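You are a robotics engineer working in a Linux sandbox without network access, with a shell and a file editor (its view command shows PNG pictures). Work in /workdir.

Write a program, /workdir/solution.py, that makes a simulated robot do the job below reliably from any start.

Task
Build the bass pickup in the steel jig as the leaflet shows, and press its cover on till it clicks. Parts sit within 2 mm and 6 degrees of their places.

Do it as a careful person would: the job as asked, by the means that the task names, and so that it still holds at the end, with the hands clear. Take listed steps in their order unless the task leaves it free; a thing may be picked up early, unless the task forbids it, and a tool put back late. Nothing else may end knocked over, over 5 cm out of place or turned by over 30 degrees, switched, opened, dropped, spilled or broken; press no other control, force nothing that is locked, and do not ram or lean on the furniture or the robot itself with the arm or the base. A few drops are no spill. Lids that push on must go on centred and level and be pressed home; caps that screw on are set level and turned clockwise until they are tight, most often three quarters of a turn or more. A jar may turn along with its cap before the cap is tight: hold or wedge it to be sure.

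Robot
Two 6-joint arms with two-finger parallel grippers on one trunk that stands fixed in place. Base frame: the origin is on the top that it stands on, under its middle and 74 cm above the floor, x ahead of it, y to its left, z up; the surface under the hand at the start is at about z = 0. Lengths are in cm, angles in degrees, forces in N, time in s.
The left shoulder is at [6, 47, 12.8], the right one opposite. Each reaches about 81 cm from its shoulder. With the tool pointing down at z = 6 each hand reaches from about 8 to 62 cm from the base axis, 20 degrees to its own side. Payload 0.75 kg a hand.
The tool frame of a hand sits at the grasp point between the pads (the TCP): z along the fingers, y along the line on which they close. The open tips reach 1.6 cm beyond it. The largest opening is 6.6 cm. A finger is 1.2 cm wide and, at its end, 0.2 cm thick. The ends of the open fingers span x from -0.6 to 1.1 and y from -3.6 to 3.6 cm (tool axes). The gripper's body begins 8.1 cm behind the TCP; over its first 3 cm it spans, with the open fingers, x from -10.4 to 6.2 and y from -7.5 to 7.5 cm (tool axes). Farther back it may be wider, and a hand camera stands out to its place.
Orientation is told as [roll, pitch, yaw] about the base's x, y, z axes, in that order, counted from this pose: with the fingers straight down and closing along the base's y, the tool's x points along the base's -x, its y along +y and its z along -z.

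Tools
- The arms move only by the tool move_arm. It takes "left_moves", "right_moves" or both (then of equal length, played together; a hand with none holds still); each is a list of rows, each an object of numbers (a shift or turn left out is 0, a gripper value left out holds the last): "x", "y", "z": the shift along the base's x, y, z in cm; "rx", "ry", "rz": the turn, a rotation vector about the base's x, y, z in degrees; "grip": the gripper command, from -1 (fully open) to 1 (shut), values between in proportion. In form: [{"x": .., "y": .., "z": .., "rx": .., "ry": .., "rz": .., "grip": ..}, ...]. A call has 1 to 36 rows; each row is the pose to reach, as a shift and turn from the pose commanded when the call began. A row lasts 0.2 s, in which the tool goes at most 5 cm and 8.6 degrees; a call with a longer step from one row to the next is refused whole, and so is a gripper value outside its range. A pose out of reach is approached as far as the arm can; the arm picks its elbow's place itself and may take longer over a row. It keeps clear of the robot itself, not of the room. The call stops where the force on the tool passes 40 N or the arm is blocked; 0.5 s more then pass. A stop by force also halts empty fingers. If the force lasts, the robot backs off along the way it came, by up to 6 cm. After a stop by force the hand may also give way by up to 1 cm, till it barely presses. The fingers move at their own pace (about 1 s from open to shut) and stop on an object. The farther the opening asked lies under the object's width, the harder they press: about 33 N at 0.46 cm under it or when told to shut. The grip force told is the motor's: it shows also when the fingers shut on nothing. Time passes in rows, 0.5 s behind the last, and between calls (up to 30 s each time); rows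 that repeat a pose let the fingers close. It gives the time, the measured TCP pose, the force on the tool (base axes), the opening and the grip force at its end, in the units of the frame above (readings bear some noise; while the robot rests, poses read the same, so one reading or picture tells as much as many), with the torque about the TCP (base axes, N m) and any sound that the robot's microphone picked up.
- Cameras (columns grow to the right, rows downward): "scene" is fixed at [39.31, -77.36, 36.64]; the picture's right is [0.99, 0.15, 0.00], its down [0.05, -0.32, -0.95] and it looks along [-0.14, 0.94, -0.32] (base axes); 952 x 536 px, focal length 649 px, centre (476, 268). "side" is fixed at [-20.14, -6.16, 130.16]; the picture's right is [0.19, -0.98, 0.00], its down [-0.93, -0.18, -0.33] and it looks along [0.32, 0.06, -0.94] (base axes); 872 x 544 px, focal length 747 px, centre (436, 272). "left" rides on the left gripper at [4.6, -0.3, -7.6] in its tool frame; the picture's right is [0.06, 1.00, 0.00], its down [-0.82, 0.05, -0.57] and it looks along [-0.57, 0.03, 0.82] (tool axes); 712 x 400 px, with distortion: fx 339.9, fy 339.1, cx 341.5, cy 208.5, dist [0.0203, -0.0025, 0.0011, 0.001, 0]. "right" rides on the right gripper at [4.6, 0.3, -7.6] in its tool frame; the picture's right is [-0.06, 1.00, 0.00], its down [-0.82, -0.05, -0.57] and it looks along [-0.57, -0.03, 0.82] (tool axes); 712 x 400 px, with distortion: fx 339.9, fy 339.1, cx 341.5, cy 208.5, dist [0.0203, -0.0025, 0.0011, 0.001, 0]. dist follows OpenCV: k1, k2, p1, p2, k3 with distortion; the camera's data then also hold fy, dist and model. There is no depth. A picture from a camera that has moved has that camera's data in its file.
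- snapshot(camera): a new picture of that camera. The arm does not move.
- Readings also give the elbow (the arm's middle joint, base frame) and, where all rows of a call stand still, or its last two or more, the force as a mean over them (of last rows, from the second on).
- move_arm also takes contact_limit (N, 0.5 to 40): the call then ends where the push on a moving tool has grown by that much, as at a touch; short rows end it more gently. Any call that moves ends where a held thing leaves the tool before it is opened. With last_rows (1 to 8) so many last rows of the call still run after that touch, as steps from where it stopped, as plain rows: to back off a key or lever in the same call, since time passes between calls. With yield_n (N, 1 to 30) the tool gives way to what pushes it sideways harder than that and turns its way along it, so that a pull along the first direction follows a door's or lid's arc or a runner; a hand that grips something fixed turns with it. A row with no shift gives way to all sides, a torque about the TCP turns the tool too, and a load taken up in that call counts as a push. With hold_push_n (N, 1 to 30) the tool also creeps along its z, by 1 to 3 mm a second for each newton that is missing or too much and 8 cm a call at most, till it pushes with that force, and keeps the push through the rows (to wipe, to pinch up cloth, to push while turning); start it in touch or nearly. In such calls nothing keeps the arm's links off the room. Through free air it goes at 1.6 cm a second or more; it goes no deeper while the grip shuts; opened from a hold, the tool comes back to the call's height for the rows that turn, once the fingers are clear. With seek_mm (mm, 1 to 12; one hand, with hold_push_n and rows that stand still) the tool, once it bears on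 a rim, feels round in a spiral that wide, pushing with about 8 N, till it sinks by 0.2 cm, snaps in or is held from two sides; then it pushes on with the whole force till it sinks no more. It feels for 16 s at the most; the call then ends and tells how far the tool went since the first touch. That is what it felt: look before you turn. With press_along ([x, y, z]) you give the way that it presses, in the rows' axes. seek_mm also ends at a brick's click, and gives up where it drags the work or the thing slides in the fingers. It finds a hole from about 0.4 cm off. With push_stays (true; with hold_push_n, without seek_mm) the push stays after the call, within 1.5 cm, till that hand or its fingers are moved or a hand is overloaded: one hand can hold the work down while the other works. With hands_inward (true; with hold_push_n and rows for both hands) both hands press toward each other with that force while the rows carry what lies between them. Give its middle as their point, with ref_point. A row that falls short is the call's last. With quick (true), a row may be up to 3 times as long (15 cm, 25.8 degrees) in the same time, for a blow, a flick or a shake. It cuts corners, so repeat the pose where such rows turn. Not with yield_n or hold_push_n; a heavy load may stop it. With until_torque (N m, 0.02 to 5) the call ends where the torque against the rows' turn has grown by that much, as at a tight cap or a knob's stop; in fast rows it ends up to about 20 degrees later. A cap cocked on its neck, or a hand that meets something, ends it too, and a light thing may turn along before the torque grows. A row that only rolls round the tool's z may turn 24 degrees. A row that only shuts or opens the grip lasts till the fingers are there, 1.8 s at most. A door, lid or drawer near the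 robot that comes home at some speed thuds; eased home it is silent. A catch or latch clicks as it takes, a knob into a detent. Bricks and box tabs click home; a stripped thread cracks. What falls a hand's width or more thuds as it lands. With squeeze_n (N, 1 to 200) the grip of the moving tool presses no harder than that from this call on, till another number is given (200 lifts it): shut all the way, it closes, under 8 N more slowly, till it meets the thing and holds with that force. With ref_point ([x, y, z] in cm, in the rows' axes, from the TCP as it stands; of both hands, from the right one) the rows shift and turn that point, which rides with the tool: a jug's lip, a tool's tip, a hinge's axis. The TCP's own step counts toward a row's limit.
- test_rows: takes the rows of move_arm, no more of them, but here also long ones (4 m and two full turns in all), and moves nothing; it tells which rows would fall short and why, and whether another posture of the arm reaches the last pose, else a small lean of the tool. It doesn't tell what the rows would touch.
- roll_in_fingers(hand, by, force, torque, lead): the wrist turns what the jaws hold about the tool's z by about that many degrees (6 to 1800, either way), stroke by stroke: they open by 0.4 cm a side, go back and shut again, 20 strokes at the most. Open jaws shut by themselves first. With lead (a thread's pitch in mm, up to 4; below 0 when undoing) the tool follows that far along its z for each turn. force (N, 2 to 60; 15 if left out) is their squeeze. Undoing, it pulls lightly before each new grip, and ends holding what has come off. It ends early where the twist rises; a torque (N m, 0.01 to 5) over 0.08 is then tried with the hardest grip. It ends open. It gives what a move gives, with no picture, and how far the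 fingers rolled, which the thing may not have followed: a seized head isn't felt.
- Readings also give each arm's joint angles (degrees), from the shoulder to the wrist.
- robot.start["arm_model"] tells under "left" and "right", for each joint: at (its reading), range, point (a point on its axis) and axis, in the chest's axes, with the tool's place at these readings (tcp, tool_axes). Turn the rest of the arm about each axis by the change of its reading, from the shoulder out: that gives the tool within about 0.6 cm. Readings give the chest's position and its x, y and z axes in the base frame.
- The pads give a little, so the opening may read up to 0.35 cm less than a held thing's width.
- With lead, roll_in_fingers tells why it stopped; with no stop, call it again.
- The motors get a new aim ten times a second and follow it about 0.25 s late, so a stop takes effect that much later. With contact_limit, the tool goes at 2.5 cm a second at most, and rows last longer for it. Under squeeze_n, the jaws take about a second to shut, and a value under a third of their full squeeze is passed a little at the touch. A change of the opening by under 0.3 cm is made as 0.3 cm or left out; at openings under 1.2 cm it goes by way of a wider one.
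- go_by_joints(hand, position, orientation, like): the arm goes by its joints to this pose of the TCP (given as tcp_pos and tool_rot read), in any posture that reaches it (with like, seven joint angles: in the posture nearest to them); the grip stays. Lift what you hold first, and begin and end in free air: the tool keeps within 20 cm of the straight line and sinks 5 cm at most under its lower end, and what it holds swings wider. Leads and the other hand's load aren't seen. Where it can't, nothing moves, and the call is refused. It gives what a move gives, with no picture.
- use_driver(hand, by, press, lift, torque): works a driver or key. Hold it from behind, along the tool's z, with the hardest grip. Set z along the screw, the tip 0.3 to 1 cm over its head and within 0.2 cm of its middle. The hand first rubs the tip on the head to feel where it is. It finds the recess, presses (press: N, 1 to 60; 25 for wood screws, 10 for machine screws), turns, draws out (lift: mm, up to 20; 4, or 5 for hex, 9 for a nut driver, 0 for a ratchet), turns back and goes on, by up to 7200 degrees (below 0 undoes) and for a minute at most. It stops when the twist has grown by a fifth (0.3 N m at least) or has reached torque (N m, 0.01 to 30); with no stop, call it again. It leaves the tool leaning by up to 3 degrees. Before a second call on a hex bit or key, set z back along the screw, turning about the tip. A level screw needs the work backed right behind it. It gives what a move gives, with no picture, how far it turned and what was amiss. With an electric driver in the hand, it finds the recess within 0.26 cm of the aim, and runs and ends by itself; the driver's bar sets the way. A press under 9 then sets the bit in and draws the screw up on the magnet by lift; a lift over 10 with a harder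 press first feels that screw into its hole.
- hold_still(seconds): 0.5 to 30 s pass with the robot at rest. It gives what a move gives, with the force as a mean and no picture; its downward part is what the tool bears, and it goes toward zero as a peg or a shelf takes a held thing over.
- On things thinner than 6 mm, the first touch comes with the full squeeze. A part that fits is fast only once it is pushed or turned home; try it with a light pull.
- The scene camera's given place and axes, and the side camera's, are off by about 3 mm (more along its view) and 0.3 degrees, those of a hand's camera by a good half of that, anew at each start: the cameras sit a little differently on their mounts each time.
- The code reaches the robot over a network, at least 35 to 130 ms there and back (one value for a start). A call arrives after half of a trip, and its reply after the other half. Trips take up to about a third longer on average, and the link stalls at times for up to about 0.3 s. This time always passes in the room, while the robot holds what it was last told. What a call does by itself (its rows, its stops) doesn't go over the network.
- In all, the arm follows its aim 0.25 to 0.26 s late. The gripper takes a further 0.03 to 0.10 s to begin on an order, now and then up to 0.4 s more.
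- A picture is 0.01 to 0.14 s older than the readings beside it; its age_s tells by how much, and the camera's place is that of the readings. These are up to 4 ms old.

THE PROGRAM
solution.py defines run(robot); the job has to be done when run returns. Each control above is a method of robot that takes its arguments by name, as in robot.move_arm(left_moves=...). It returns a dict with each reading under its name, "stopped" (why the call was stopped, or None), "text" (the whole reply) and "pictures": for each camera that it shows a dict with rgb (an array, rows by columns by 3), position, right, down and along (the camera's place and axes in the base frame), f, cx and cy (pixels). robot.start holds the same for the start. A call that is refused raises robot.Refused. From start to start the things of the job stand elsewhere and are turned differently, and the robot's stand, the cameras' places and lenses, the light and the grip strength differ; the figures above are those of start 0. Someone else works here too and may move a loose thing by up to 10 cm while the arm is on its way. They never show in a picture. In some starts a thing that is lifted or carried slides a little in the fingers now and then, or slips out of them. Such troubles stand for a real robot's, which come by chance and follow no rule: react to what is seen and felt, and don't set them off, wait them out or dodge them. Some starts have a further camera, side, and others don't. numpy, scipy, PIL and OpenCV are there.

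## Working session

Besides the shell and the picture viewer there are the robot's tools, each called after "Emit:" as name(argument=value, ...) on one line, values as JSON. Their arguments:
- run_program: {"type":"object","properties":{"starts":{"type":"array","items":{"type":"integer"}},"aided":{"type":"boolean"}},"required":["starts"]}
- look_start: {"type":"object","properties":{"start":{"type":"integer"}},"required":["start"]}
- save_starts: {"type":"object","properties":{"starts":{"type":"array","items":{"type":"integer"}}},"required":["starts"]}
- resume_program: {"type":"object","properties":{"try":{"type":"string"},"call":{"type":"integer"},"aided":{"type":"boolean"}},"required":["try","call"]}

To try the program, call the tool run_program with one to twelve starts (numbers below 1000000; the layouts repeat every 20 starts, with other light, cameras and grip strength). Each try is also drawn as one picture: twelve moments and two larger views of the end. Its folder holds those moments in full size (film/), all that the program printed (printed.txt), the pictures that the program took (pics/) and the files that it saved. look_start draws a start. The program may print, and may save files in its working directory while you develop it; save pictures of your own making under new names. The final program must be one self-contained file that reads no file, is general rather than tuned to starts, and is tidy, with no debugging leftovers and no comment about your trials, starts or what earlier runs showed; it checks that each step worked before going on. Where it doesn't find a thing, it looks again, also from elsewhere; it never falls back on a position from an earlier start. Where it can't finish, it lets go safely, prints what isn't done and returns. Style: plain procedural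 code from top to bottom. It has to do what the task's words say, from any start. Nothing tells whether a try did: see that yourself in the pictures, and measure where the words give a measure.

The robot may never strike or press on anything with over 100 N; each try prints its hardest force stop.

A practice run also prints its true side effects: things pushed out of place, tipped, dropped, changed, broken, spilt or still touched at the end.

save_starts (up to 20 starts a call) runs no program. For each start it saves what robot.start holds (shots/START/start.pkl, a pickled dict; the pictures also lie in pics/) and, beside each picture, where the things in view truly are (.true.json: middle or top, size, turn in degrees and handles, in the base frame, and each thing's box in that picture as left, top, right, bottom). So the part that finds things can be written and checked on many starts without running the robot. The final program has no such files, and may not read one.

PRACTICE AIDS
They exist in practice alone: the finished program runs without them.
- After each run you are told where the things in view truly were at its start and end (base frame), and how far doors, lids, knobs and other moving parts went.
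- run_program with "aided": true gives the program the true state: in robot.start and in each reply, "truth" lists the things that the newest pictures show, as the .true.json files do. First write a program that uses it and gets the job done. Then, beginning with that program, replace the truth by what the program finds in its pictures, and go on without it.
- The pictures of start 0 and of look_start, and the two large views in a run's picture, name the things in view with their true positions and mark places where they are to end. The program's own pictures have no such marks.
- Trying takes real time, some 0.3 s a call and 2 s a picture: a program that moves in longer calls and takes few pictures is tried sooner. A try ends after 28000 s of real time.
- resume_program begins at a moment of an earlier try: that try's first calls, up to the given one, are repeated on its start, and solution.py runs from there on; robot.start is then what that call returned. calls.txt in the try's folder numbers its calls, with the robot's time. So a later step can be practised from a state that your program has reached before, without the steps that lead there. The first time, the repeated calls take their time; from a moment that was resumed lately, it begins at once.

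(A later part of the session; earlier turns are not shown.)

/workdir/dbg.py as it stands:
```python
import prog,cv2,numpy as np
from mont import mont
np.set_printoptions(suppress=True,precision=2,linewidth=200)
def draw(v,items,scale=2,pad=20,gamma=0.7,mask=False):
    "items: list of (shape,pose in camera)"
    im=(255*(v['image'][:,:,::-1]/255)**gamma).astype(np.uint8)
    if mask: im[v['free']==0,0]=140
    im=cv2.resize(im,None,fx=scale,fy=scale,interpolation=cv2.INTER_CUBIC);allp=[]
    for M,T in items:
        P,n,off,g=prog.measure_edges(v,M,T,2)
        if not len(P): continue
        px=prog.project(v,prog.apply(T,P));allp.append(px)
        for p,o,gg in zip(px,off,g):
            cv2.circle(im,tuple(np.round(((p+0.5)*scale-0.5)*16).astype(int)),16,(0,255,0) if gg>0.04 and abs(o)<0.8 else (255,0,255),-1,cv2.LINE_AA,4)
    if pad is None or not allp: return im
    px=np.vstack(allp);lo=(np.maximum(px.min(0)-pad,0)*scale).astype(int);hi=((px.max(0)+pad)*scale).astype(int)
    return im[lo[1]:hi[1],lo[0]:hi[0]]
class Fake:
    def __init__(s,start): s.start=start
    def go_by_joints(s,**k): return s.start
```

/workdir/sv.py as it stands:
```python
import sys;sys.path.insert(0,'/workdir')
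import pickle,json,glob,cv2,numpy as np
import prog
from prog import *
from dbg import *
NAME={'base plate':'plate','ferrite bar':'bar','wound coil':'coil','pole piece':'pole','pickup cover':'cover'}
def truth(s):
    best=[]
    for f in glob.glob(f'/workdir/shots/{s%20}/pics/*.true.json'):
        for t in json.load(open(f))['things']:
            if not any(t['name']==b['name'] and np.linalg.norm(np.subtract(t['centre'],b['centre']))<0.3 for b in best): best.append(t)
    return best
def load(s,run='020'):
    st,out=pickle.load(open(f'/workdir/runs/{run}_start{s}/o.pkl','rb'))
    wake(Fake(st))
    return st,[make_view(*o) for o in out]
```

```bash
cd /workdir; cat parts/p3*
```

```text
# ---------------------------------------------------------------- edge models
# An edge point is a row of position, direction, shade and side. Outlines run anticlockwise.
# The shade tells which side of the edge is darker, the side from where alone it shows.

INSIDE, OUTSIDE = 1, -1


def edge_line(start, end, count, shade=0, side=0):
    start, end = np.array(start, float), np.array(end, float)
    share = (np.arange(count)[:, None] + 0.5) / count
    return np.c_[start + (end - start) * share, np.tile([*unit(end - start), shade, side], (count, 1))]


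def edge_sides(x, y, z, half_x, half_y, count, shade=0, side=0):
    return np.vstack([edge_line([x - sign * half_x, y - sign * half_y, z], [x + sign * half_x, y - sign * half_y, z],
                                count, shade, side) for sign in (1, -1)])


def edge_ends(x, y, z, half_x, half_y, count, shade=0, side=0):
    return np.vstack([edge_line([x + sign * half_x, y - sign * half_y, z], [x + sign * half_x, y + sign * half_y, z],
                                count, shade, side) for sign in (1, -1)])


def edge_rectangle(z, half_x, half_y, corner, spacing=0.45, shade=0, side=0):
    return np.vstack([edge_sides(0, 0, z, half_x - corner, half_y, int(2 * half_x / spacing) + 2, shade, side),
                      edge_ends(0, 0, z, half_x, half_y - corner, int(2 * half_y / spacing) + 2, shade, side)])


def edge_circle(x, y, z, radius, count, shade=0, side=0):
    angle = np.arange(count) * 2 * np.pi / count
    return np.c_[x + radius * np.cos(angle), y + radius * np.sin(angle), np.full(count, z),
                 -np.sin(angle), np.cos(angle), np.tile([0, shade, side], (count, 1))]


def block(x, y, half_x, half_y, bottom, top):
    return [x - half_x, y - half_y, bottom, x + half_x, y + half_y, top]


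def model(edges, blocks, slips=()):
    """A shape: its edges, the blocks that hide edges, and the shifts by which a fit of it may go astray."""
    return {"edges": np.vstack(edges), "blocks": np.array(blocks, float).reshape(-1, 6), "slips": slips}


def lengthwise(*steps):
    return shift(np.outer(steps, [1, -1]).ravel())


ROWS = (1.175, -1.175)
HOLES = (-2.7, -0.9, 0.9, 2.7)
PINS = (-4.05, 4.05)
FLOOR, DECK, LEDGE = 0.27, 0.65, 1.05
SIZE = {"jig": (14.4, 9.0, 2.0), "plate": (9.2, 4.6, LEDGE), "bar": (6.0, 1.2, 0.8), "coil": (9.0, 2.2, 1.3),
        "pole": (0.95, 0.95, 1.8), "lying pole": (1.8, 0.95, 0.95), "cover": (9.7, 5.1, 2.3)}
MODELS = {
    "jig": model([edge_rectangle(2, 7.2, 4.49, 0.4, 0.6), edge_rectangle(2, 4.745, 2.447, 0.2, shade=INSIDE)],
                 [block(0, 0, 7.2, 4.5, 0, 1.7)]),
    "plate": model([edge_ends(0, 0, LEDGE, 4.6, 2.05, 12), edge_sides(0, 0, DECK, 3.2, 2.3, 18),
                    edge_ends(0, 0, LEDGE, 3.42, 2.05, 16, INSIDE), edge_ends(0, 0, DECK, 3.42, 2.05, 10, OUTSIDE, INSIDE),
                    edge_rectangle(0, 4.6, 2.3, 0.3, 0.9, side=OUTSIDE)]
                   + [edge_sides(x, 0, LEDGE, 0.35, 2.3, 4) for x in (-4.0, 4.0)]
                   + [edge_ends(0, y, DECK - 0.07, 3.035, 0.5, 4, INSIDE, INSIDE) for y in ROWS]
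                   + [edge_ends(0, y, FLOOR, 3.035, 0.5, 4, OUTSIDE, INSIDE) for y in ROWS]
                   + [edge_sides(0, y, FLOOR, 2.8, 0.63, 10, OUTSIDE, INSIDE) for y in ROWS]
                   + [edge_sides(0, y, DECK, 2.8, 0.725, 10, INSIDE) for y in ROWS]
                   + [edge_circle(x, y, LEDGE, 0.15, 20, INSIDE, OUTSIDE) for x in PINS for y in ROWS],
                   [block(0, 0, 4.6, 2.3, 0, FLOOR), block(0, 0, 4.6, 0.44, 0, DECK)]
                   + [block(0, y, 4.6, 0.195, 0, DECK) for y in (-2.105, 2.105)]
                   + [block(x, 0, 0.59, 2.3, 0, LEDGE) for x in (-4.01, 4.01)]
                   + [block(x, y, 0.15, 0.15, 0, 1.8) for x in PINS for y in ROWS], lengthwise(0.2, 0.6, 1.2)),
    "bar": model([edge_sides(0, 0, 0.8, 2.8, 0.6, 18), edge_ends(0, 0, 0.8, 3, 0.5, 7),
                  edge_rectangle(0, 3, 0.6, 0.1, side=OUTSIDE)], [block(0, 0, 3, 0.6, 0, 0.8)],
                 lengthwise(0.2, 0.4, 0.6, 0.8, 1.0, 1.2)),
    "coil": model([edge_sides(0, 0, 1.27, 3.9, 1.097, 20), edge_ends(0, 0, 1.27, 4.5, 0.55, 7),
                   edge_rectangle(0, 4.5, 1.1, 0.55, 0.9, side=OUTSIDE)]
                  + [edge_circle(x, 0, 1.3, 0.57, 14, INSIDE, OUTSIDE) for x in HOLES]
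                  + [edge_circle(x, 0, 1.22, 0.49, 12, INSIDE, INSIDE) for x in HOLES]
                  + [edge_circle(x, 0, 1.3, 0.182, 8) for x in PINS],
                  [block(0, 0, 4.5, 1.1, 0, 1.2)], lengthwise(0.2, 0.4, 0.9, 1.8)),
    "pole": model([edge_circle(0, 0, 1.8, 0.41, 24)], [block(0, 0, 0.42, 0.42, 0, 1.8)]),
    "lying pole": model([np.zeros((36, 8))], [block(0, 0, 0.9, 0.475, 0, 0.95)]),
    "cover": model([edge_rectangle(2.3, 4.85, 2.55, 0.35), edge_rectangle(0, 4.85, 2.55, 0.35, 0.7, side=OUTSIDE)]
                   + [edge_circle(x, y, 2.3, 0.535, 12, INSIDE) for x in HOLES for y in ROWS],
                   [block(0, 0, 4.85, 2.55, 0, 2.3)], lengthwise(0.2, 1.8)),
}
POLE_TOP = model([edge_circle(0, 0, 1.8, 0.41, 32, side=OUTSIDE), edge_circle(0, 0, 1.735, 0.475, 32, side=INSIDE)], [])
HELD_POLE = model([POLE_TOP["edges"], edge_circle(0, 0, 0.065, 0.475, 40, side=OUTSIDE)]
                  + [edge_line([0, y, 0.15], [0, y, 0.9], 4) for y in (-0.475, 0.475)], [])

# The corners of a fingertip and the ways in which the finger's edges run up from them, in the
# tool frame, for the finger on the +y side of a shut gripper.
TIP_FRONT, TIP_BACK = np.array([0.84, 0.0, 1.6]), np.array([-0.125, 0.0, 1.6])
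UP_FRONT, UP_BACK = np.array([0.205, 0.416, -1.0]), np.array([-0.348, 0.093, -1.0])
TIP_THICKNESS = np.array([0.0, 0.296, 0.0])
PINCH = (TIP_FRONT + TIP_BACK) / 2


def on_finger(points, opening, side):
    return (np.asarray(points) + [0, opening / 2, 0]) * [1, side, 1]


def finger_model(opening):
    lines = ((TIP_FRONT + TIP_THICKNESS + 3 * UP_FRONT, TIP_FRONT + TIP_THICKNESS + 0.3 * UP_FRONT, 14),
             (0.85 * TIP_FRONT + 0.15 * TIP_BACK, 0.15 * TIP_FRONT + 0.85 * TIP_BACK, 8),
             (TIP_BACK + 0.3 * UP_BACK, TIP_BACK + 3 * UP_BACK, 14))
    return model([edge_line(*on_finger(ends, opening, side), count, side)
                  for *ends, count in lines for side in (1, -1)], [])


def block_corners(box):
    return np.stack(grid(box[[0, 3]], box[[1, 4]], box[[2, 5]]), 1)


# ---------------------------------------------------------------- pictures

def picture_pose(picture):
    pose = shift(*picture["position"])
    left, _, right = np.linalg.svd(np.c_[picture["right"], picture["down"], picture["along"]])
    pose[:3, :3] = left @ right
    return pose


def project(view, points):
    """The pixels of points given in the camera's frame."""
    depth = np.maximum(points[..., 2], 0.3)
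    x, y = points[..., 0] / depth, points[..., 1] / depth
    k1, k2, p1, p2, k3 = view["dist"]
    r = np.minimum(x * x + y * y, 3)
    grow = 1 + r * (k1 + r * (k2 + r * k3))
    return np.stack([x * grow + 2 * p1 * x * y + p2 * (r + 2 * x * x),
                     y * grow + p1 * (r + 2 * y * y) + 2 * p2 * x * y], -1) * view["focal"] + view["centre"]


def without(view, outlines, margin):
    """The view with the hulls of some point sets (in the camera's frame) masked out."""
    covered = np.zeros_like(view["free"])
    for points in outlines:
        cv2.fillConvexPoly(covered, cv2.convexHull(np.round(project(view, points)).astype(np.int32)), 1)
    covered = cv2.dilate(covered, cv2.getStructuringElement(cv2.MORPH_ELLIPSE, (2 * margin + 1,) * 2))
    return dict(view, free=view["free"] & (1 - covered))


def make_view(hand, picture):
    opening, image = read_opening(hand), picture["rgb"].astype(np.float32)
    smooth = cv2.blur(image, (1, 3))
    view = {"hand": hand, "q": read_joints(hand), "opening": opening, "image": image, "cache": {},
            "grain": np.median(np.linalg.norm(smooth[:, 2:] - smooth[:, :-2], axis=2)),
            "focal": np.array([picture["f"], picture.get("fy", picture["f"])]),
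            "centre": np.array([picture["cx"], picture["cy"]]), "dist": picture.get("dist", np.zeros(5)),
            "free": np.ones(picture["rgb"].shape[:2], np.uint8)}
    blade = [TIP_FRONT, TIP_BACK, TIP_FRONT + TIP_THICKNESS, TIP_FRONT + TIP_THICKNESS + 6 * UP_FRONT,
             TIP_BACK + 7 * UP_BACK, TIP_FRONT + 7 * UP_FRONT * [1, 0.22, 1]]
    carriage = [[2.8, 0.55, -4.5], [2.8, 3.2, -4.5], [2.0, 0.45, -3.6], [0.5, 0.6, -6.5], [0.5, 3.2, -6.5]]
    to_camera = invert(camera_mount(hand))
    return without(view, [apply(to_camera, on_finger(points, opening, side))
                          for points in (blade, carriage) for side in (1, -1)], 4)


def look(hand):
    return make_view(hand, state["robot"].snapshot(camera=hand)["pictures"][hand])


def hidden(blocks, points, eye):
    """Which points lie behind one of the blocks, seen from the eye."""
    if not len(blocks):
        return np.zeros(len(points), bool)
    ray = eye - points
    ray = np.where(abs(ray) < 1e-9, 1e-9, ray)
    low, high = (blocks[:, None, :3] + 0.035 - points) / ray, (blocks[:, None, 3:] - 0.035 - points) / ray
    enter, leave = np.minimum(low, high).max(2), np.maximum(low, high).min(2)
    return ((leave > np.maximum(enter, 0)) & (enter < 1)).any(0)


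def lying_outline(eye):
    """The flanks of a lying pole and the upper rims of its ends, seen from the eye."""
    facing = np.arctan2(eye[2] - 0.475, eye[1])
    edges = [edge_line(*([x, 0.46 * np.cos(angle), 0.475 + 0.46 * np.sin(angle)] for x in (-0.7, 0.7)), 9)
             for angle in (facing - 1.54, facing + 1.54)]
    angle = facing + np.linspace(-1.1, 1.1, 9)
    return np.vstack(edges + [np.c_[np.full(9, x), 0.44 * np.cos(angle), 0.475 + 0.44 * np.sin(angle),
                                    np.zeros(9), -np.sin(angle), np.cos(angle), np.zeros((9, 2))] for x in (-0.88, 0.88)])


def edges_in_view(view, shape, pose):
    """The edge points of a shape that face the camera, with their pixels and directions there."""
    edges, eye = shape["edges"], invert(pose)[:3, 3]
    if shape is MODELS["lying pole"]:
        edges = lying_outline(eye)
    else:
        edges = edges[edges[:, 7] * np.cross(edges[:, 3:6], eye - edges[:, :3])[:, 2] >= 0]
        edges = edges[~hidden(shape["blocks"], edges[:, :3], eye)]
    pixels = project(view, apply(pose, edges[:, :3]))
    return edges, pixels, unit(project(view, apply(pose, edges[:, :3] + 0.01 * edges[:, 3:6])) - pixels)


def is_free(view, pixels):
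    height, width = view["free"].shape
    x, y = np.moveaxis(np.round(pixels).astype(int), -1, 0)
    inside = (x > 2) & (x < width - 3) & (y > 2) & (y < height - 3)
    return inside & (view["free"][np.clip(y, 0, height - 1), np.clip(x, 0, width - 1)] > 0)


def measure_edges(view, shape, pose, reach):
    """Looks across each edge of a shape for the picture's edge: points, normals, offsets, contrasts."""
    edges, pixels, along = edges_in_view(view, shape, pose)
    keep = is_free(view, pixels)
    edges, pixels, along = edges[keep], pixels[keep], along[keep]
    normal = np.c_[-along[:, 1], along[:, 0]]
    if not len(edges):
        return edges[:, :3], normal, np.zeros(0), np.zeros(0)
    steps = np.arange(-reach - 1.5, reach + 1.6, 0.5)
    profile = sum(cv2.remap(view["image"], ((pixels + side * along)[:, None] + steps[:, None] * normal[:, None])
                            .astype(np.float32), None, cv2.INTER_CUBIC, borderMode=cv2.BORDER_REPLICATE)
                  for side in (-1, 0, 1)) / 3
    change, steps = profile[:, 3:] - profile[:, :-3], (steps[3:] + steps[:-3]) / 2
    contrast = np.maximum(np.linalg.norm(change, axis=2) - 1.4 * view["grain"], 0) / (profile.mean((1, 2))[:, None] + 30)
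    contrast[edges[:, 6:7] * change.sum(2) < 0] = 0
    middle = contrast[:, 1:-1]
    peaks = (middle >= contrast[:, :-2]) & (middle > contrast[:, 2:]) & (middle > 0.015)
    merit = peaks * np.sqrt(middle) * np.exp(-0.5 * (steps[1:-1] / (0.6 * reach)) ** 2)
    best, index = merit.argmax(1) + 1, np.arange(len(edges))
    before, at, after = (contrast[index, best + k] for k in (-1, 0, 1))
    offset = steps[best] + np.clip(0.25 * (before - after) / np.minimum(before - 2 * at + after, -1e-9), -0.5, 0.5)
    return edges[:, :3], normal, offset, np.where(merit.max(1) > 0, at, 0)


def fit(view, shape, pose, doubt, pivot=(0, 0, 0), reaches=(6, 4, 3, 2, 2)):
    """Fits a shape's pose in the camera's frame to the picture's edges.

    doubt is the likely error of the given pose, as a twist about a pivot in the shape's frame. The result
    tells the pose, how many edge points were in view and which share of them the picture bears out.
    """
    expected, lever = pose, np.eye(6)
    lever[:3, 3:] = np.cross(np.eye(3), pivot).T
    prior = lever.T @ np.diag(1 / np.square(doubt)) @ lever
    for reach in reaches:
        points, normal, offset, contrast = measure_edges(view, shape, pose, reach)
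        seen = apply(pose, points)
        pull = normal * view["focal"] / seen[:, 2:]
        pull = np.c_[pull, -(pull * seen[:, :2]).sum(1) / seen[:, 2]] @ pose[:3, :3]
        slope = np.c_[pull, np.cross(points, pull)]
        step, astray = np.zeros(6), to_twist(invert(expected) @ pose)
        for scale in (0.5 * reach, 0.3 * reach, max(0.2 * reach, 0.5)):
            weight = np.minimum(contrast / 0.15, 1) / (1 + ((offset - slope @ step) / scale) ** 2) ** 2
            knowledge = (slope.T * weight) @ slope + prior
            step = np.linalg.solve(knowledge, slope.T @ (weight * offset) - prior @ astray)
        pose = pose @ from_twist(step)
    agree = np.minimum(contrast / 0.05, 1) * (abs(offset - slope @ step) < 0.8)
    return {"pose": pose, "count": len(points), "share": agree.sum() / max(len(points), 1), "knowledge": knowledge}


def edge_maps(view):
    """How near each pixel is to an edge, for eight directions of the edge."""
    if "edges" not in view["cache"]:
        image = cv2.GaussianBlur(view["image"], (0, 0), 1.0)
        dx, dy = cv2.Sobel(image, -1, 1, 0) / 8, cv2.Sobel(image, -1, 0, 1) / 8
        xx, xy, yy = (dx * dx).sum(2), (dx * dy).sum(2), (dy * dy).sum(2)
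        contrast = np.sqrt(xx + yy) / (cv2.GaussianBlur(image.mean(2), (0, 0), 3) + 30)
        strength, angle = np.clip((contrast - 0.012) / 0.05, 0, 1), 0.5 * np.arctan2(2 * xy, xx - yy)
        view["cache"]["edges"] = np.array([
            cv2.GaussianBlur(cv2.dilate((strength * np.cos(angle - k * np.pi / 8) ** 8).astype(np.float32),
                                        np.ones((3, 3))), (0, 0), 1.2) for k in range(8)])
    return view["cache"]["edges"]


def slide(view, shape, poses, radius, count):
    """Slides each pose across the picture and returns the few that match its edges best."""
    maps, found = edge_maps(view), []
    steps = np.arange(-radius, radius + 1, 2)
    offsets = np.stack(grid(steps, steps), 1)
    for pose in poses:
        _, pixels, along = edges_in_view(view, shape, pose)
        direction = np.round(np.arctan2(-along[:, 0], along[:, 1]) / (np.pi / 8)).astype(int) % 8
        moved = np.round(pixels[:, None] + offsets).astype(int)
        free = is_free(view, moved)
        moved *= free[..., None]
        score = (maps[direction[:, None], moved[..., 1], moved[..., 0]] * free).sum(0) / (free.sum(0) + 0.2 * len(pixels))
        score = score.astype(np.float32).reshape(len(steps), -1)
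        peaks = np.flatnonzero(score == cv2.dilate(score, np.ones((5, 5))))
        for k in peaks[np.argsort(-score.ravel()[peaks])[:2]]:
            sideways = np.append(offsets[k] / view["focal"] * pose[2, 3], 0)
            found.append((score.ravel()[k], shift(*sideways) @ pose))
    return [pose for _, pose in sorted(found, key=lambda entry: -entry[0])[:count]]


def merit(match):
    return match["share"] * match["count"] / (match["count"] + 10)


def unslipped(view, shape, match, doubt, pivot=(0, 0, 0)):
    """A fit, or a clearly better one a little way off: a long shape's sides match wherever its ends are."""
    rivals = [fit(view, shape, match["pose"] @ slip, doubt, pivot, (4, 3, 2, 2)) for slip in shape["slips"]]
    return max([match] + [rival for rival in rivals if merit(rival) > 1.05 * merit(match)], key=merit)


def locate(view, shape, poses, doubt, radius, count=4, pivot=(0, 0, 0)):
    """The best fit of a shape near any of some guessed poses."""
    fits = [fit(view, shape, pose, doubt, pivot, (4, 3, 2, 2)) for pose in slide(view, shape, poses, radius, count)]
    return unslipped(view, shape, max(fits, key=merit), doubt, pivot)


def track(view, shape, poses, doubt, radius, pivot=(0, 0, 0)):
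    """The fit of a shape at the first pose, unless one farther off is clearly better."""
    near = fit(view, shape, poses[0], doubt, pivot)
    far = locate(view, shape, poses, doubt, radius, 3, pivot)
    return far if merit(far) > 1.1 * merit(near) else near
```

```bash
cd /workdir; cat parts/p4* parts/p6*
```

```text
# ---------------------------------------------------------------- finding things

CELL = 0.25
MAP_X, MAP_Y = np.arange(-6, 64, CELL), np.arange(-52, 52, CELL)
BOARD, RACK = 0.9, 1.6
LEAFLET_LEAN = 0.65
COLOUR = {"jig": "steel", "plate": "red", "cover": "pale", "coil": "dull", "bar": "dull"}
NEEDED = {"cover": 1, "plate": 1, "coil": 2, "bar": 2, "pole": 8}
HALF_TURN = turn(2, 180)


def colours(view):
    """Masks of the kinds of surface in a view, judged against the table's green."""
    if "colours" not in view["cache"]:
        logs = np.log(cv2.GaussianBlur(view["image"], (0, 0), 1.0) + 6)
        tone = np.dstack([logs[..., 0] - logs[..., 1], logs[..., 2] - logs[..., 1], logs[..., 1]])
        table = (tone[..., 0] < -0.1) & (tone[..., 0] + tone[..., 1] < -0.27) & (view["free"] > 0)
        if table.sum() > 4000:
            arms[view["hand"]]["table tone"] = np.median(tone[table], 0)
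        red, blue, light = np.moveaxis(tone - arms[view["hand"]]["table tone"], -1, 0)
        grey = (blue > 0.09) & (red > 0.1) & (red < 0.45)
        view["cache"]["colours"] = {
            "wood": (red > 0.42) & (red < 0.66) & (blue < 0.06) & (blue > -0.25),
            "red": (red > 0.72) & (blue > -0.27),
            "steel": grey & (light > -0.3),
            "polished": (abs(red - 0.27) < 0.11) & (blue > 0.04) & (light > -1),
            "dull": (grey & (light < 0.45)) | ((light < -0.9) & (red > 0.1)),
            "pale": (red > 0.17) & (red < 0.42) & (blue > -0.15) & (light > 0.1)}
    return view["cache"]["colours"]


def top_view(view, colour, height):
    """A map of a level plane: 1 where it shows that colour, -1 where another, 0 where it is not seen."""
    x, y = grid(MAP_X, MAP_Y)
    seen = apply(invert(camera_pose(view)), np.c_[x, y, np.full(len(x), height)])
    pixels = project(view, seen)
    pixels[(seen[:, 2] < 3) | (np.linalg.norm(seen, axis=1) > 48)] = -9
    signs = ((colours(view)[colour] * 2.0 - 1) * view["free"]).astype(np.float32)
    return cv2.remap(signs, pixels.reshape(len(MAP_X), -1, 2).astype(np.float32), None, cv2.INTER_LINEAR)


def on_plane(view, pixels, height):
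    """Where the rays through some pixels meet a level plane."""
    camera = camera_pose(view)
    matrix = np.array([[view["focal"][0], 0, view["centre"][0]], [0, view["focal"][1], view["centre"][1]], [0, 0, 1]])
    flat = cv2.undistortPoints(np.reshape(pixels, (-1, 1, 2)).astype(float), matrix, np.array(view["dist"], float))[:, 0]
    rays = np.c_[flat, np.ones(len(flat))] @ camera[:3, :3].T
    return camera[:3, 3] + rays * (height - camera[2, 3]) / np.minimum(rays[:, 2:], -1e-3)


def on_table(x, y):
    """Whether a place is clear of the leaflet and of the robot's own mast and feet."""
    foot, right, left = state["leaflet"]
    return (((x < foot - 0.5) | ((x < foot + 10) & ((y < right) | (y > left))))
            & (np.hypot(x, y) > 6.5) & (np.hypot(x - 6, abs(y) - 47) > 11.5))


def rectangles(view, kind, count):
    """The places and headings at which a patch of a part's colour and outline shows best."""
    length, width, height = SIZE[kind]
    plane = top_view(view, COLOUR[kind], {"jig": 0, "bar": RACK}.get(kind, 0.6) + height)
    plane *= on_table(MAP_X[:, None], MAP_Y)
    rows, columns = np.nonzero(plane > 0.5)
    if len(rows) * CELL ** 2 < 0.3 * length * width:
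        return []
    reach = int(length / 2 / CELL) + 10
    top, left = max(rows.min() - reach, 0), max(columns.min() - reach, 0)
    plane = plane[top:rows.max() + reach, left:columns.max() + reach]
    x, y = np.mgrid[-reach:reach + 1, -reach:reach + 1] * CELL
    yaws, scores = np.arange(0, 180, 7.5), []
    for angle in np.radians(yaws):
        beyond = np.maximum(abs(x * np.cos(angle) + y * np.sin(angle)) - length / 2,
                            abs(y * np.cos(angle) - x * np.sin(angle)) - width / 2)
        inside, around = beyond < 0, (beyond > 0.2) & (beyond < 0.8)
        kernel = 0.6 * inside / inside.sum() - 0.4 * around / around.sum()
        scores.append(cv2.filter2D(plane, -1, kernel.astype(np.float32), borderType=cv2.BORDER_CONSTANT))
    best, yaw = np.max(scores, 0), yaws[np.argmax(scores, 0)]
    peaks = np.argwhere((best == cv2.dilate(best, np.ones((9, 9)))) & (best > 0.42))
    return [(MAP_X[top + i], MAP_Y[left + j], yaw[i, j]) for i, j in sorted(peaks, key=lambda at: -best[tuple(at)])[:count]]


def resting_poses(kind, x, y, yaw):
    """The ways in which a part may lie there: flat, or tipped over the edge of a board."""
    flat = {"jig": (0,), "bar": (0, BOARD, RACK)}.get(kind, (0, BOARD))
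    tips = {"jig": (), "bar": (), "coil": (-30, -14, 14, 30)}.get(kind, (-13, 13))
    middle = SIZE[kind][2] / 2
    return [shift(x, y, z + middle) @ lean @ turn(2, yaw + twist) @ shift(z=-middle)
            for z, lean in [(z, np.eye(4)) for z in flat] + [(0.8, turn(axis, tip)) for axis in (0, 1) for tip in tips]
            for twist in (-4, 0, 4)]


def spread_of(view, kind, match):
    """How far a fitted pose may be off: by the fit itself and, the farther away, by the arm's errors."""
    eye = invert(match["pose"])[:3, 3]
    spread = np.linalg.inv(match["knowledge"]) + np.diag([0.02 + 0.0003 * eye @ eye] * 3 + [0.0001 * eye @ eye] * 3) ** 2
    if "pole" in kind:
        sight = unit(eye - [0, 0, SIZE[kind][2]])
        spread[:3, :3] += 0.4 * np.outer(sight, sight)
    return spread


def colour_agrees(view, kind, pose):
    """Whether a part's top has its colour at this pose, and what lies around it has not."""
    length, width, height = SIZE[kind]
    inside = edge_rectangle(DECK if kind == "plate" else height, length / 2 - 0.3, width / 2 - 0.3, 0.2)
    around = edge_rectangle(height, length / 2 + 0.8, width / 2 + 0.8, 0.2)
    shares = []
    for points in (inside, around):
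        pixels = project(view, apply(pose, points[:, :3]))
        x, y = np.round(pixels[is_free(view, pixels)]).astype(int).T
        shares.append(colours(view)[COLOUR[kind]][y, x].sum() / max(len(x), 1))
    return shares[0] > 0.75 and shares[1] < 0.45


def ground(point, margin=0):
    """The height of the table or of a board at a place, or within a margin of it."""
    near = [np.all(abs(invert(pose) @ [*point[:2], 0, 1])[:2] < half + margin) for pose, half in state["boards"]]
    return BOARD if any(near) else 0


def spot_parts(view, kind):
    """The fits of all parts of a kind that show clearly in a view."""
    to_camera, found = invert(camera_pose(view)), []
    for x, y, yaw in rectangles(view, kind, 4 if COLOUR[kind] == "dull" else 2):
        poses = [to_camera @ pose for pose in resting_poses(kind, x, y, yaw)]
        radius = int(np.clip(550 / poses[0][2, 3], 14, 44))
        lean = 0.01 if kind == "bar" else 0.25
        match = locate(view, MODELS[kind], poses, [1, 1, 0.8, lean, lean, 0.2], radius, 6, (0, 0, SIZE[kind][2]))
        if match["share"] > (0.72 if kind == "bar" else 0.62) and match["count"] > 0.35 * len(MODELS[kind]["edges"]) \
                and colour_agrees(view, kind, match["pose"]):
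            found.append(match)
    return found


def spot_poles(view, level=None):
    """The kinds and fits of the poles in a view: patches of polished steel, round if one stands, oblong if it lies."""
    to_camera, found = invert(camera_pose(view)), []
    mask = cv2.morphologyEx(colours(view)["polished"] * view["free"], cv2.MORPH_OPEN, np.ones((3, 3)))
    _, labels, stats, middles = cv2.connectedComponentsWithStats(mask)
    cut_off = labels[cv2.erode(view["free"], np.ones((5, 5)), borderValue=0) == 0]
    for label in np.setdiff1d(np.flatnonzero((stats[:, 4] > 30) & (stats[:, 4] < 4000)), cut_off):
        rows, columns = np.nonzero(labels == label)
        fullness = len(rows) / (4 * np.pi * np.sqrt(np.linalg.det(np.cov(rows, columns) + np.eye(2) / 12)))
        light = view["image"][rows, columns].mean(1)
        glints = np.percentile(light, 90) > 1.3 * np.median(light)
        for kind, top, (shortest, longest) in (("pole", 1.8, (0.33, 0.6)), ("lying pole", 0.7, (0.8, 1.25))):
            base = ground(on_plane(view, middles[label], top + BOARD / 2)[0]) if level is None else level
            points = on_plane(view, np.c_[columns, rows], base + top)[:, :2]
            spreads, axes = np.linalg.eigh(np.cov(points.T))
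            narrow, wide = 2 * np.sqrt(abs(spreads))
            if fullness > 0.925 and 0.3 < narrow < 0.57 and shortest < wide < longest and (glints or kind == "pole"):
                yaw = 0 if kind == "pole" else np.degrees(np.arctan2(axes[1, 1], axes[0, 1]))
                found.append((kind, {"pose": to_camera @ shift(*points.mean(0), base) @ turn(2, yaw), "share": fullness,
                                     "count": len(rows), "knowledge": np.diag([30.0, 30, 30, 100, 100, 20]) ** 2}))
    return found


def middle_of(thing):
    return (thing["pose"] @ [0, 0, SIZE[thing["kind"]][2] / 2, 1])[:3]


def covers(thing, point, margin):
    """Whether a point lies over a thing's outline."""
    local = invert(thing["pose"]) @ [*point[:2], middle_of(thing)[2], 1]
    return np.all(abs(local[:2]) < np.array(SIZE[thing["kind"]][:2]) / 2 + margin)


def forget(thing):
    state["things"] = [other for other in state["things"] if other is not thing]


def loose(kind):
    """The known loose parts of a kind, standing or lying."""
    return [thing for thing in state["things"] if thing["kind"].split()[-1] == kind.split()[-1]]


def update(thing, pose, spread):
    """Merges a new measurement into what is known of a thing, or starts afresh if the two disagree."""
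    if pose[:3, 0] @ thing["pose"][:3, 0] < 0:
        flip = np.diag([-1.0, -1, 1] * 2)
        pose, spread = pose @ HALF_TURN, flip @ spread @ flip
    change = to_twist(invert(thing["pose"]) @ pose)
    weight = np.linalg.inv(thing["spread"] + spread)
    gain = thing["spread"] @ weight
    if change @ weight @ change < 30:
        pose = thing["pose"] @ from_twist(gain @ change)
        spread = (np.eye(6) - gain) @ thing["spread"] + np.diag([0.04] * 3 + [0.004] * 3) ** 2
    thing.update(pose=pose, spread=spread)
    for twin in loose(thing["kind"]):
        if twin is not thing and covers(thing, middle_of(twin), 0.1):
            forget(twin)


def missing(kind):
    return NEEDED[kind] - sum(built == kind for built, _ in state["built"])


def notice(views, skip=None):
    """Adds the loose parts that show in some views to the list of things."""
    jig = {"kind": "jig", "pose": jig_pose()}
    for view, sought in ((view, sought) for sought in NEEDED if missing(sought) for view in views):
        for kind, match in spot_poles(view) if sought == "pole" else [(sought, match) for match in spot_parts(view, sought)]:
            new = {"kind": kind, "pose": camera_pose(view) @ match["pose"], "spread": spread_of(view, kind, match),
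                   "merit": merit(match)}
            middle = middle_of(new)
            if not -0.8 < middle[2] - SIZE[kind][2] / 2 < ground(middle, 3) + 1.6 \
                    or not on_table(*middle[:2]) or covers(jig, middle, 0.2) \
                    or any(covers(thing, middle, 0) for thing in state["things"]
                           if sought not in thing["kind"] and SIZE[thing["kind"]][0] > SIZE[kind][0]):
                continue
            old = next((thing for thing in loose(kind) if covers(thing, middle, 0.6)), None)
            if old is None or (old is not skip and old["kind"] != kind):
                forget(old)
                state["things"].append(new)
            elif old is not skip and new["merit"] > 0.8 * old["merit"]:
                update(old, new["pose"], new["spread"])
                old["merit"] = max(old["merit"], new["merit"])


def map_table(views):
    """Finds the two boards and the foot of the leaflet that leans behind the jig."""
    square = np.ones((5, 5), np.uint8)
    paper = sum(cv2.morphologyEx(((top_view(view, "steel", 0) > 0.5) | (top_view(view, "pale", 0) > 0.5)).astype(np.uint8),
                                 cv2.MORPH_OPEN, square) for view in views) > 0
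    paper[MAP_X < state["jig"][0] + 8] = False
    rows = np.flatnonzero(paper[:, abs(MAP_Y - state["jig"][1]) < 9].sum(1) * CELL > 8)
    if len(rows):
        edge = MAP_Y[paper[rows[0]:rows[0] + 8].any(0) & (abs(MAP_Y - state["jig"][1]) < 32)]
        state["leaflet"] = MAP_X[rows[0]] - CELL, edge.min() - 0.5, edge.max() + 0.5
    planes = np.array([top_view(view, "wood", BOARD) for view in views])
    wood = ((planes > 0.5).sum(0) > 0.4 * (planes != 0).sum(0)) & (MAP_X < state["leaflet"][0])[:, None]
    wood = cv2.morphologyEx(cv2.morphologyEx(wood.astype(np.uint8), cv2.MORPH_OPEN, square), cv2.MORPH_CLOSE, square)
    state["boards"] = []
    for side in (1, -1):
        rows, columns = np.nonzero(wood * ((MAP_Y - state["jig"][1]) * side > 0))
        if len(rows) * CELL ** 2 > 50:
            middle, size, yaw = cv2.minAreaRect(np.c_[MAP_X[rows], MAP_Y[columns]].astype(np.float32))
            state["boards"].append((shift(*middle) @ turn(2, yaw), np.array(size) / 2 + CELL / 2))


def weight_of(match, length, angle):
    spread = np.linalg.inv(match["knowledge"]) + np.diag([length] * 3 + [angle] * 3) ** 2
    return np.linalg.cholesky(np.linalg.inv(spread)).T


def sight_fingers(views):
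    """Measures how the camera sits on the hand, from the fingers' outline against the brightest of some views."""
    hand, image = views[0]["hand"], np.max([view["image"] for view in views], 0)
    view = dict(views[0], image=image, free=np.ones_like(views[0]["free"]))
    match = max((fit(view, finger_model(view["opening"]), guess @ invert(arms[hand]["mount"]),
                     [0.3, 0.3, 0.4, 0.005, 0.005, 0.005], reaches=(14, 10, 6, 4, 3, 2, 2))
                 for guess in shift(*grid([-0.3, 0, 0.3], [-0.25, 0, 0.25]))), key=merit)
    if match["share"] > 0.75:
        arms[hand]["finger sightings"] = [(match["pose"], weight_of(match, 0.012, 0.01))]
        arms[hand]["errors"][14:] = to_twist(invert(match["pose"] @ arms[hand]["mount"]))


def sight_jig(view):
    """Looks for the empty jig in a view and, if it shows, improves the calibration with it."""
    for match in sorted(spot_parts(view, "jig"), key=merit)[-1:]:
        pose = camera_pose(view) @ match["pose"]
        if abs(pose[2, 3]) > 3 or tilt(pose) > 12:
            return False
        if "jig" not in state:
            state["jig"] = np.array([pose[0, 3], pose[1, 3], heading(pose) % 180])
        if np.linalg.norm(pose[:2, 3] - state["jig"][:2]) > 7:
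            return False
        if pose[:3, 0] @ jig_pose()[:3, 0] < 0:
            match = fit(view, MODELS["jig"], match["pose"] @ HALF_TURN, [1, 1, 1, 0.2, 0.2, 0.2], reaches=(2, 2))
        arms[view["hand"]]["jig sightings"].append((view["q"], match["pose"], weight_of(match, 0.03, 0.002)))
        calibrate()
        return True
    return False


# ---------------------------------------------------------------- looking around

LANES = {"left": (36, 23, 10), "right": (-30, -18, -6)}


def sweep(hand, rows, aside=0):
    """Takes pictures of one side of the table from some rows of viewpoints."""
    take_turn(hand)
    views, lanes = [], LANES[hand]
    for x in rows:
        for y in lanes:
            travel(hand, viewpoint(x, y + aside * SIDE[hand], 20, 30 if x < 20 else 25), WIDEST)
            views.append(look(hand))
        lanes = lanes[::-1]
    return views


def looking_at(x, y, z, distance, pitch, yaw):
    """The tool's pose at which its camera has a point at some distance, just over the fingertips in its picture."""
    return viewpoint(x, y, z, pitch, yaw) @ shift(0.34 * distance - 4.6, 0, 7.6 - 0.94 * distance)


def study_jig(hand):
    """Looks at the jig from several sides, which tells the errors of this arm."""
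    take_turn(hand)
    pitch, swing, x, y = grid([-20, -5, 10, 25], [0, -20, 20], [-2, 0, 2], [-3, 0, 3])
    for yaw, distance, liked in ((0, 21, 25), (90, 17, 10), (130, 20, -5), (-90, 17, -5), (-45, 19, 10)):
        tools = looking_at(state["jig"][0] + x, state["jig"][1] + y, 2, distance, pitch, yaw * SIDE[hand] + swing)
        cost = (posture_cost(hand, tools) + ((pitch - liked) / 25) ** 2 + (swing / 30) ** 2 + (np.hypot(x, y) / 4) ** 2
                + np.where(room_around(tools, WIDEST) > 2.5, 0, np.inf))
        if np.isfinite(cost.min()):
            travel(hand, tools[cost.argmin()], WIDEST)
            sight_jig(look(hand))
    if len(arms[hand]["jig sightings"]) < 2 or not arms[hand]["finger sightings"]:
        raise Trouble("the %s camera cannot make out the jig and its own fingers" % hand)


def survey():
    """Finds the jig, calibrates both arms on it and maps the table."""
    for hand in SIDE:
        first = make_view(hand, state["robot"].start["pictures"][hand])
        park(hand)
        sight_fingers([first, look(hand)])
    views = []
    for aside in (0, -6):
        for hand in SIDE:
            views += sweep(hand, (14 - aside, 30), aside)
            sight_fingers(views[-6:])
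            for view in views[-6:]:
                sight_jig(view)
        if "jig" in state:
            break
    else:
        raise Trouble("the jig is nowhere to be seen")
    map_table(views)
    for hand in ("right", "left"):
        take_turn(hand)
        if state["leaflet"][0] > 44:
            views += sweep(hand, (min(state["leaflet"][0] - 8, 46),))
        study_jig(hand)
    map_table(views)
    notice(views)


def look_at(x, y, height):
    """Looks down on a place from as nearly over it as a hand gets."""
    pitch, yaw, back, aside = grid([25, 10, -5], [0, -35, 35], [0, -4, -8, 4], [0, -4, 4])
    tools = shift(x + back, y + aside) @ turn(2, yaw) @ viewpoint(-0.45 * (25 - pitch) - 2, 0, height, pitch)
    cost = (((25 - pitch) / 25) ** 2 + (yaw / 70) ** 2 + (back / 5) ** 2 + (aside / 5) ** 2
            + np.where(room_around(tools, WIDEST) > 2, 0, np.inf))
    costs = {hand: cost + posture_cost(hand, tools) + 1.5 * (hand != state["working"])
             + np.where(tools[:, 1, 3] * SIDE[hand] > -22, 0, np.inf) for hand in SIDE}
    hand = min(costs, key=lambda hand: costs[hand].min())
    if not np.isfinite(costs[hand].min()):
        return []
    take_turn(hand)
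    travel(hand, tools[costs[hand].argmin()], WIDEST)
    return [look(hand)]


def look_about(point):
    """Looks for things that have come to lie near a place."""
    notice([view for aside in (-6, 6) for view in look_at(point[0], point[1] + aside, 16)])


def search(kind, attempt):
    """Looks over the table again, from new places, until another part of this kind shows."""
    known, side = len(loose(kind)), -1 if kind in ("pole", "cover") else 1
    rows = np.arange(12 + 4 * (attempt % 3), min(state["leaflet"][0] + 3, 56), 12)
    for lane in (1, 2, 3, 0, -1, -2, -3):
        for x in rows:
            notice(look_at(x, state["jig"][1] + side * (11 * lane + 4 * (attempt % 3 - 1)), 15))
            if len(loose(kind)) > known:
                return
        rows = rows[::-1]
```

```bash
cd /workdir; cat t8.py; cat harness.py; cat lg.py; cat ed.py
```

```text
# planner feasibility from the truth
from sv import *
import time
JX={0:(30,3),2:(30,3),11:(30,3),1:(25,8),15:(25,8),3:(20,3),4:(20,3),17:(20,3),19:(20,3),5:(30,-2),6:(15,-2),7:(30,8),8:(30,8),9:(25,-2),18:(25,-2),10:(35,8),12:(25,3),13:(15,8),14:(30,13),16:(15,3)}
def world(s):
    wake(Fake(pickle.load(open(f'shots/{s}/start.pkl','rb'))));state['working']='left'
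    j=JX[s];state['jig']=np.array([*j,90.]);state['leaflet']=j[0]+17.4,j[1]-22,j[1]+22
    state['boards']=[(shift(j[0]+2,j[1]+d),np.array([12.5,8.5])) for d in (20.5,-20.5)]
    for t in truth(s):
        if t['name']=='pole board': state['boards'][1]=(shift(*t['centre'][:2])@turn(2,t['yaw']),np.array(t['size'][:2])/2)
    for t in truth(s):
        if t['name'] in NAME:
            k=NAME[t['name']]
            c=np.array(t['centre']);h=t['size'][2]/2;R=np.eye(4)
            b=min(state['boards'],key=lambda b:np.linalg.norm(b[0][:2,3]-c[:2]));d=c[:2]-b[0][:2,3]
            if t['tilt']>60:
                state['things'].append(dict(kind='lying pole',pose=shift(*c[:2])@turn(2,0 if abs(d[0])-12.5>abs(d[1])-8.5 else 90),merit=1));continue
            if t['tilt']>1:
                R=turn(1,t['tilt']*np.sign(d[0])) if abs(d[0])-12.5>abs(d[1])-8.5 else turn(0,-t['tilt']*np.sign(d[1]))
            state['things'].append(dict(kind=k,pose=shift(*c)@R@turn(2,t['yaw'])@shift(z=-h),merit=1))
import os
ERR=eval(os.environ.get('ERR','[0]*6'))
def pit(g): return round(np.degrees(np.arcsin(g[2,0])))
if __name__=='__main__':
  for s in (map(int,sys.argv[1:]) if len(sys.argv)>1 else range(20)):
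    world(s);
    for h in SIDE: arms[h]['errors'][:6]=ERR
    out=[];t0=time.time()
    for kind in ("plate","bar","coil","pole","cover"):
        for n,th in enumerate(sorted([t for t in state['things'] if kind in t['kind']],key=lambda t:t['kind']!=kind)):
            seat=seat_of(kind,n)
            try:
                h,g,o=plan_grasp(th,jig_pose()@seat);state['working']=h
                if th['kind']=='lying pole':
                    forget(th);g=turn(2,np.degrees(np.arctan2(g[0,1],g[1,1])))@g;txt='LY %s%d'%(h[0],pit(g))
                    if tilt(g@TOOL_DOWN)<30:
                        P=clear_place('lying pole',[(h,g),(h,grasp_pose('lying pole',0,0,36,0))]);h,g,o=plan_grasp(dict(th,pose=P),jig_pose()@seat)
                        g=turn(2,np.degrees(np.arctan2(g[0,1],g[1,1])))@g;txt+=' lay %s %s%d'%(P[:2,3],h[0],pit(g))
                    g=shift(z=0.9)@turn(1,-90)@shift(z=-0.475)@g;P=clear_place('pole',[(h,g)]);txt+=' stand %s %d %d'%(P[:2,3],heading(P),pit(g))
                    h,g,o=plan_grasp(dict(th,kind='pole',pose=P),jig_pose()@seat);out.append(txt)
                def flat(g):
                    r=turn(2,np.degrees(np.arctan2(g[0,1],g[1,1])))@g;x,_,z=apply(r,[PINCH])[0];return viewpoint(x,0,z,np.degrees(np.arcsin(r[2,0])))@shift(*-PINCH)
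                g0=g;g=flat(g);ways=ways_to_hold(kind,jig_pose()@seat);c,way=plan_placing(h,kind,g,jig_pose()@seat)
                if c>min(p for _,p in ways.values())+DETOUR+1:
                    forget(th);h2,sp,pi=min(ways,key=lambda w:sum(ways[w]));P=clear_place(kind,[(h,g),(h2,grasp_pose(kind,0,sp,pi,0))]);out.append('MOVE %s %s%d %s'%(kind,h[0],pit(g),P[:2,3]))
                    h,g0,o=plan_grasp(dict(th,kind=kind,pose=P),jig_pose()@seat);g=flat(g0);c,way=plan_placing(h,kind,g,jig_pose()@seat)
                import prog
                fr=room_at_foot(h,joints_for(h,(th['pose']@g0)[None]),o)[0]
                if fr<2: out.append('F%.1f'%fr)
                pin=(g@[*PINCH,1]);ax=g0[:3,:3]
                state['held']=h,kind,g;lift=release_height(seat@way)
                out.append('%s:%s p%d r%d u%.0f c%.1f l%.1f'%(kind[:2],h[0],pit(g),round(np.degrees(np.arcsin(ax[2,1]))),pin[0],c,lift) if kind!='pole' else '%s%d'%(h[0],pit(g)))
            except Trouble as e: out.append('**%s FAIL %s %s'%(kind,th['pose'][:2,3],e))
            forget(th);state['built'].append((kind,n))
    print(s,'|'.join(out),round(time.time()-t0,1))
"dev only: logs what prog does"
import sys,time,pickle,copy,traceback,builtins;sys.path.insert(0,'/workdir')
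import numpy as np,prog,cv2
cv2.setNumThreads(1)
class Cap(BaseException): pass
LIM={'t0':time.time(),'troubles':0,'max':9,'real':2700}
np.set_printoptions(suppress=True,precision=2,linewidth=200)
LOG=[];CALLS=[0];LINES=[];TRUTH=[[]]
NAME={'plate':'base plate','bar':'ferrite bar','coil':'wound coil','pole':'pole piece','lying pole':'pole piece','cover':'pickup cover'}
def say(*a):
    l='%4.0f #%d v%d '%(prog.state['reply']['time'],CALLS[0],len(LOG)-1)+' '.join(str(x) for x in a)
    open('log.txt','a').write(l+'\n')
def snap_state(): return copy.deepcopy(({k:v for k,v in prog.state.items() if k not in('robot','reply')},prog.arms))
def wrap(name,after=None,before=None):
    if not hasattr(prog,name): return
    f=getattr(prog,name)
    def g(*a,**k):
        if before: before(*a,**k)
        try: r=f(*a,**k)
        except prog.Trouble as e:
            if not getattr(e,'said',0): say('TROUBLE in',name,e);e.said=1;LIM['troubles']+=name!='plan_grasp'
            raise
        if after: after(r,*a,**k)
        return r
    setattr(prog,name,g)
class Proxy:
    def __init__(s,r): s.r=r;s.start=r.start;s.Refused=r.Refused
    def __getattr__(s,n):
        f=getattr(s.r,n)
        def g(**k):
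            if LIM['troubles']>LIM['max'] or time.time()-LIM['t0']>LIM['real']: raise Cap()
            CALLS[0]+=1;r=f(**k)
            if n=='snapshot':
                h=k['camera'];p=dict(r['pictures'][h]);import cv2
                p['png']=cv2.imencode('.png',p.pop('rgb'),[cv2.IMWRITE_PNG_COMPRESSION,1])[1];TRUTH[0]=r.get('truth') or []
                LOG.append(dict(hand=h,pic=p,q=prog.read_joints(h) if h in prog.SIDE else 0,opening=prog.read_opening(h) if h in prog.SIDE else 0,state=snap_state(),fits=[],truth=r.get('truth'),call=CALLS[0],by=sys._getframe(2).f_code.co_name))
            elif 'hold_push_n' in k: say('PUSH',k['hold_push_n'],r.get('heard'),r['stopped'],r['left_force'],r['right_force'])
            elif n=='move_arm' and ('short' in r['text'] or 'reach' in r['text']): say('SHORT',[l for l in r['text'].split('\n') if 'short' in l or 'reach' in l],[prog.read_joints(h).round(0) for h in prog.SIDE if h+'_moves' in k],[prog.read_pose(h)[:3,3] for h in prog.SIDE if h+'_moves' in k])
            elif r.get('stopped') or r.get('heard'):
                say('REPLY',n,r.get('stopped'),r.get('heard'))
            return r
        return g
def tw(T):
    t=prog.to_twist(T);return 'mm %s deg %s'%(np.round(t[:3]*10,1),np.round(np.degrees(t[3:]),1))
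def tr(kind,pose):
    T=TRUTH[0]['things'] if isinstance(TRUTH[0],dict) else TRUTH[0]
    m=prog.apply(pose,[[0,0,0.9 if kind=='plate' else prog.SIZE[kind][2]/2]])[0]
    T=[t for t in T if t.get('name')==NAME[kind]]
    if not T: return ''
    t=min(T,key=lambda t:np.linalg.norm(m-t['centre']));return '| est-true %s tilt %.0f/%s'%(np.round(m-t['centre'],1),prog.tilt(pose),t.get('tilt'))
def setup():
    best={};P=prog;S=prog.state
    def mer(r,m): best.setdefault('l',[]).append((r,m['share'],m['count']))
    wrap('merit',mer)
    def b():
        m=max(best.get('l',[(0,0,0)]));return 'sh %.2f/%d'%m[1:]
    def clr(*a,**k): best.clear()
    def keep(tag,shape,pose): LOG[-1]['fits'].append((tag,shape,pose))
    N={}
    def work(r,v,*a): keep('work',P.work_model(['jig']+S['built']),r);N['work']='work %s off %s %s'%(np.round((P.invert(P.work_pose())@P.camera_pose(v)@r)[:3,3]*10,1),np.round(S['offset'][:2,3]*10,1),b())
    wrap('see_work',work,clr)
    def h0(v): clr();N['g']=S['held'][2]
    def held(r,v):
        h,k,g=S['held'];keep('held',P.HELD_POLE if k=='pole' else P.MODELS[k],P.invert(g@P.camera_mount(h)))
        say('   held',tw(N['g']@P.invert(g)),b(),'pinch',P.apply(g,[P.PINCH])[0],'w',v['opening'])
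    wrap('see_held',held,h0)
    wrap('take_aim',lambda r,*a:say('  aim side %.2f h %.2f'%r[1:],N['work'],tr(S['held'][1],P.tool_now(S['held'][0])@P.invert(S['held'][2])),'F',S['reply'][S['held'][0]+'_force']))
    wrap('see_again',lambda r,v,t:(keep('again',t['kind'],P.invert(P.camera_pose(v))@t['pose']),say('  again %.2f'%r,t['kind'],P.middle_of(t),b(),tr(t['kind'],t['pose']))),clr)
    wrap('settle',lambda r,*a,**k:say('   settle mm',np.round(r[:3]*10,1),np.round(np.degrees(r[3:]),1)))
    wrap('pick_up',lambda r,t,*a:say(' picked',S['held'][0],'w',P.read_opening(S['held'][0]),'pinch',P.apply(S['held'][2],[P.PINCH])[0],'axis',S['held'][2][:3,2],'q',P.read_joints(S['held'][0]).round(0)))
    wrap('release_height',lambda r,*a:say('   lift %.2f'%r))
    wrap('clear_place',lambda r,k,g:say(' place',k,r[:2,3],round(P.heading(r))))
    wrap('see_seated',lambda r,v,k,s:(r is not None and keep('insp',k,LOG[-1]['fits'][-1][2]@s@r),say(' seated',k,None if r is None else tw(r),b(),tr(k,P.work_pose()@s@(np.eye(4) if r is None else r)))))
    wrap('holds_pole',lambda r,v,s:say(' hole',s[:2,3],r))
    wrap('review',lambda r,k:say(' reviewed',k,[n for kk,n in S['built'] if kk==k]))
    wrap('lower',lambda r,*a:say('  lowered',r))
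    def check(k='press',n=0):
        say('PART',k,n);pickle.dump(snap_state(),open('ck_%d.pkl'%CALLS[0],'wb'))
    wrap('fit_part',None,check);wrap('press_cover',lambda r:say('clicked',r),check)
    def things(): return ' '.join('%s%s%.2f'%(t['kind'][:2],np.round(P.middle_of(t),1),t['merit']) for t in S['things'])
    wrap('survey',lambda r:say('survey jig',S['jig'],'leaflet',np.round(S['leaflet'],1),[(p[:2,3],round(P.heading(p)),h) for p,h in S['boards']],[len(P.arms[h]['jig sightings']) for h in P.SIDE],things()))
    wrap('look_about',lambda r,p:say(' looked about',p,things()))
    wrap('search',lambda r,*a:say(' searched',a,things()))
    for n in ('insert','glide','travel','send','plan_grasp','approach','inspect','put_down'): wrap(n)
def go(robot,body=None):
    setup();t=time.time()
    try: (body or prog.run)(Proxy(robot))
    except Cap: print('CAPPED',LIM['troubles'])
    except Exception: print(traceback.format_exc()[-900:])
    pickle.dump(LOG,open('log.pkl','wb'))
    print('end t',prog.state['reply']['time'],'real',round(time.time()-t),'built',len(prog.state['built']),'calls',CALLS[0],'pics',len(LOG))

def resume(robot,path):
    st,ar=pickle.load(open(path,'rb'));prog.state.clear();prog.state.update(st,robot=robot,reply=robot.start);prog.arms.clear();prog.arms.update(ar)
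    for h in ar: ar[h].setdefault('refused',[])
import sys;sys.path.insert(0,'/workdir')
import pickle,glob,cv2,numpy as np,prog
from dbg import *
def getlog(run,s): return pickle.load(open(glob.glob(f'/workdir/runs/{int(run):03d}_start{s}')[0]+'/log.pkl','rb'))
def restore(e):
    import copy
    st,ar=copy.deepcopy(e['state']);prog.state.clear();prog.state.update(st);prog.arms.clear();prog.arms.update(ar)
    for h in ar: ar[h].setdefault('refused',[])
def view(e,keepstate=False):
    if not keepstate: restore(e)
    h=e['hand'];q=e['q'] if 'q' in e else prog.backward(h,prog.picture_pose(e['pic'])@prog.invert(prog.arms[h]['mount']))
    keep=prog.read_joints,prog.read_opening;prog.read_joints=lambda h:q;prog.read_opening=lambda h:e['opening']
    v=prog.make_view(h,dict(e['pic'],rgb=cv2.imdecode(e['pic']['png'],1)));prog.read_joints,prog.read_opening=keep
    return v
def shp(s): return prog.MODELS[s] if isinstance(s,str) else s
if __name__=='__main__':
    # lg.py RUN START SCALE[:x0:y0:x1:y1] k...
    L=getlog(sys.argv[1],sys.argv[2]);ks=[int(k) for k in sys.argv[4:]];a=sys.argv[3].split(':');sc=float(a[0])
    x0,y0,x1,y1=[int(int(v)*sc) for v in (a[1:] or (0,0,712,400))]
    ims=[draw(view(L[k]),[(shp(f[1]),f[2]) for f in L[k]['fits']],scale=sc,pad=None)[y0:y1,x0:x1] for k in ks]
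    mont(ims,max(1,int(1600/(x1-x0))),'/workdir/tmp/v.png',1,ks)
def sub(p,old,new):
    p=find(p);s=open(p).read();assert s.count(old)==1,(old,s.count(old));open(p,'w').write(s.replace(old,new))
def between(p,a,b,new):
    p=find(p);s=open(p).read();i=s.index(a);j=s.index(b,i) if b else len(s);open(p,'w').write(s[:i]+new+s[j:])
def find(n):
    import glob;return glob.glob(f'/workdir/parts/p{n}_*.py')[0]
```

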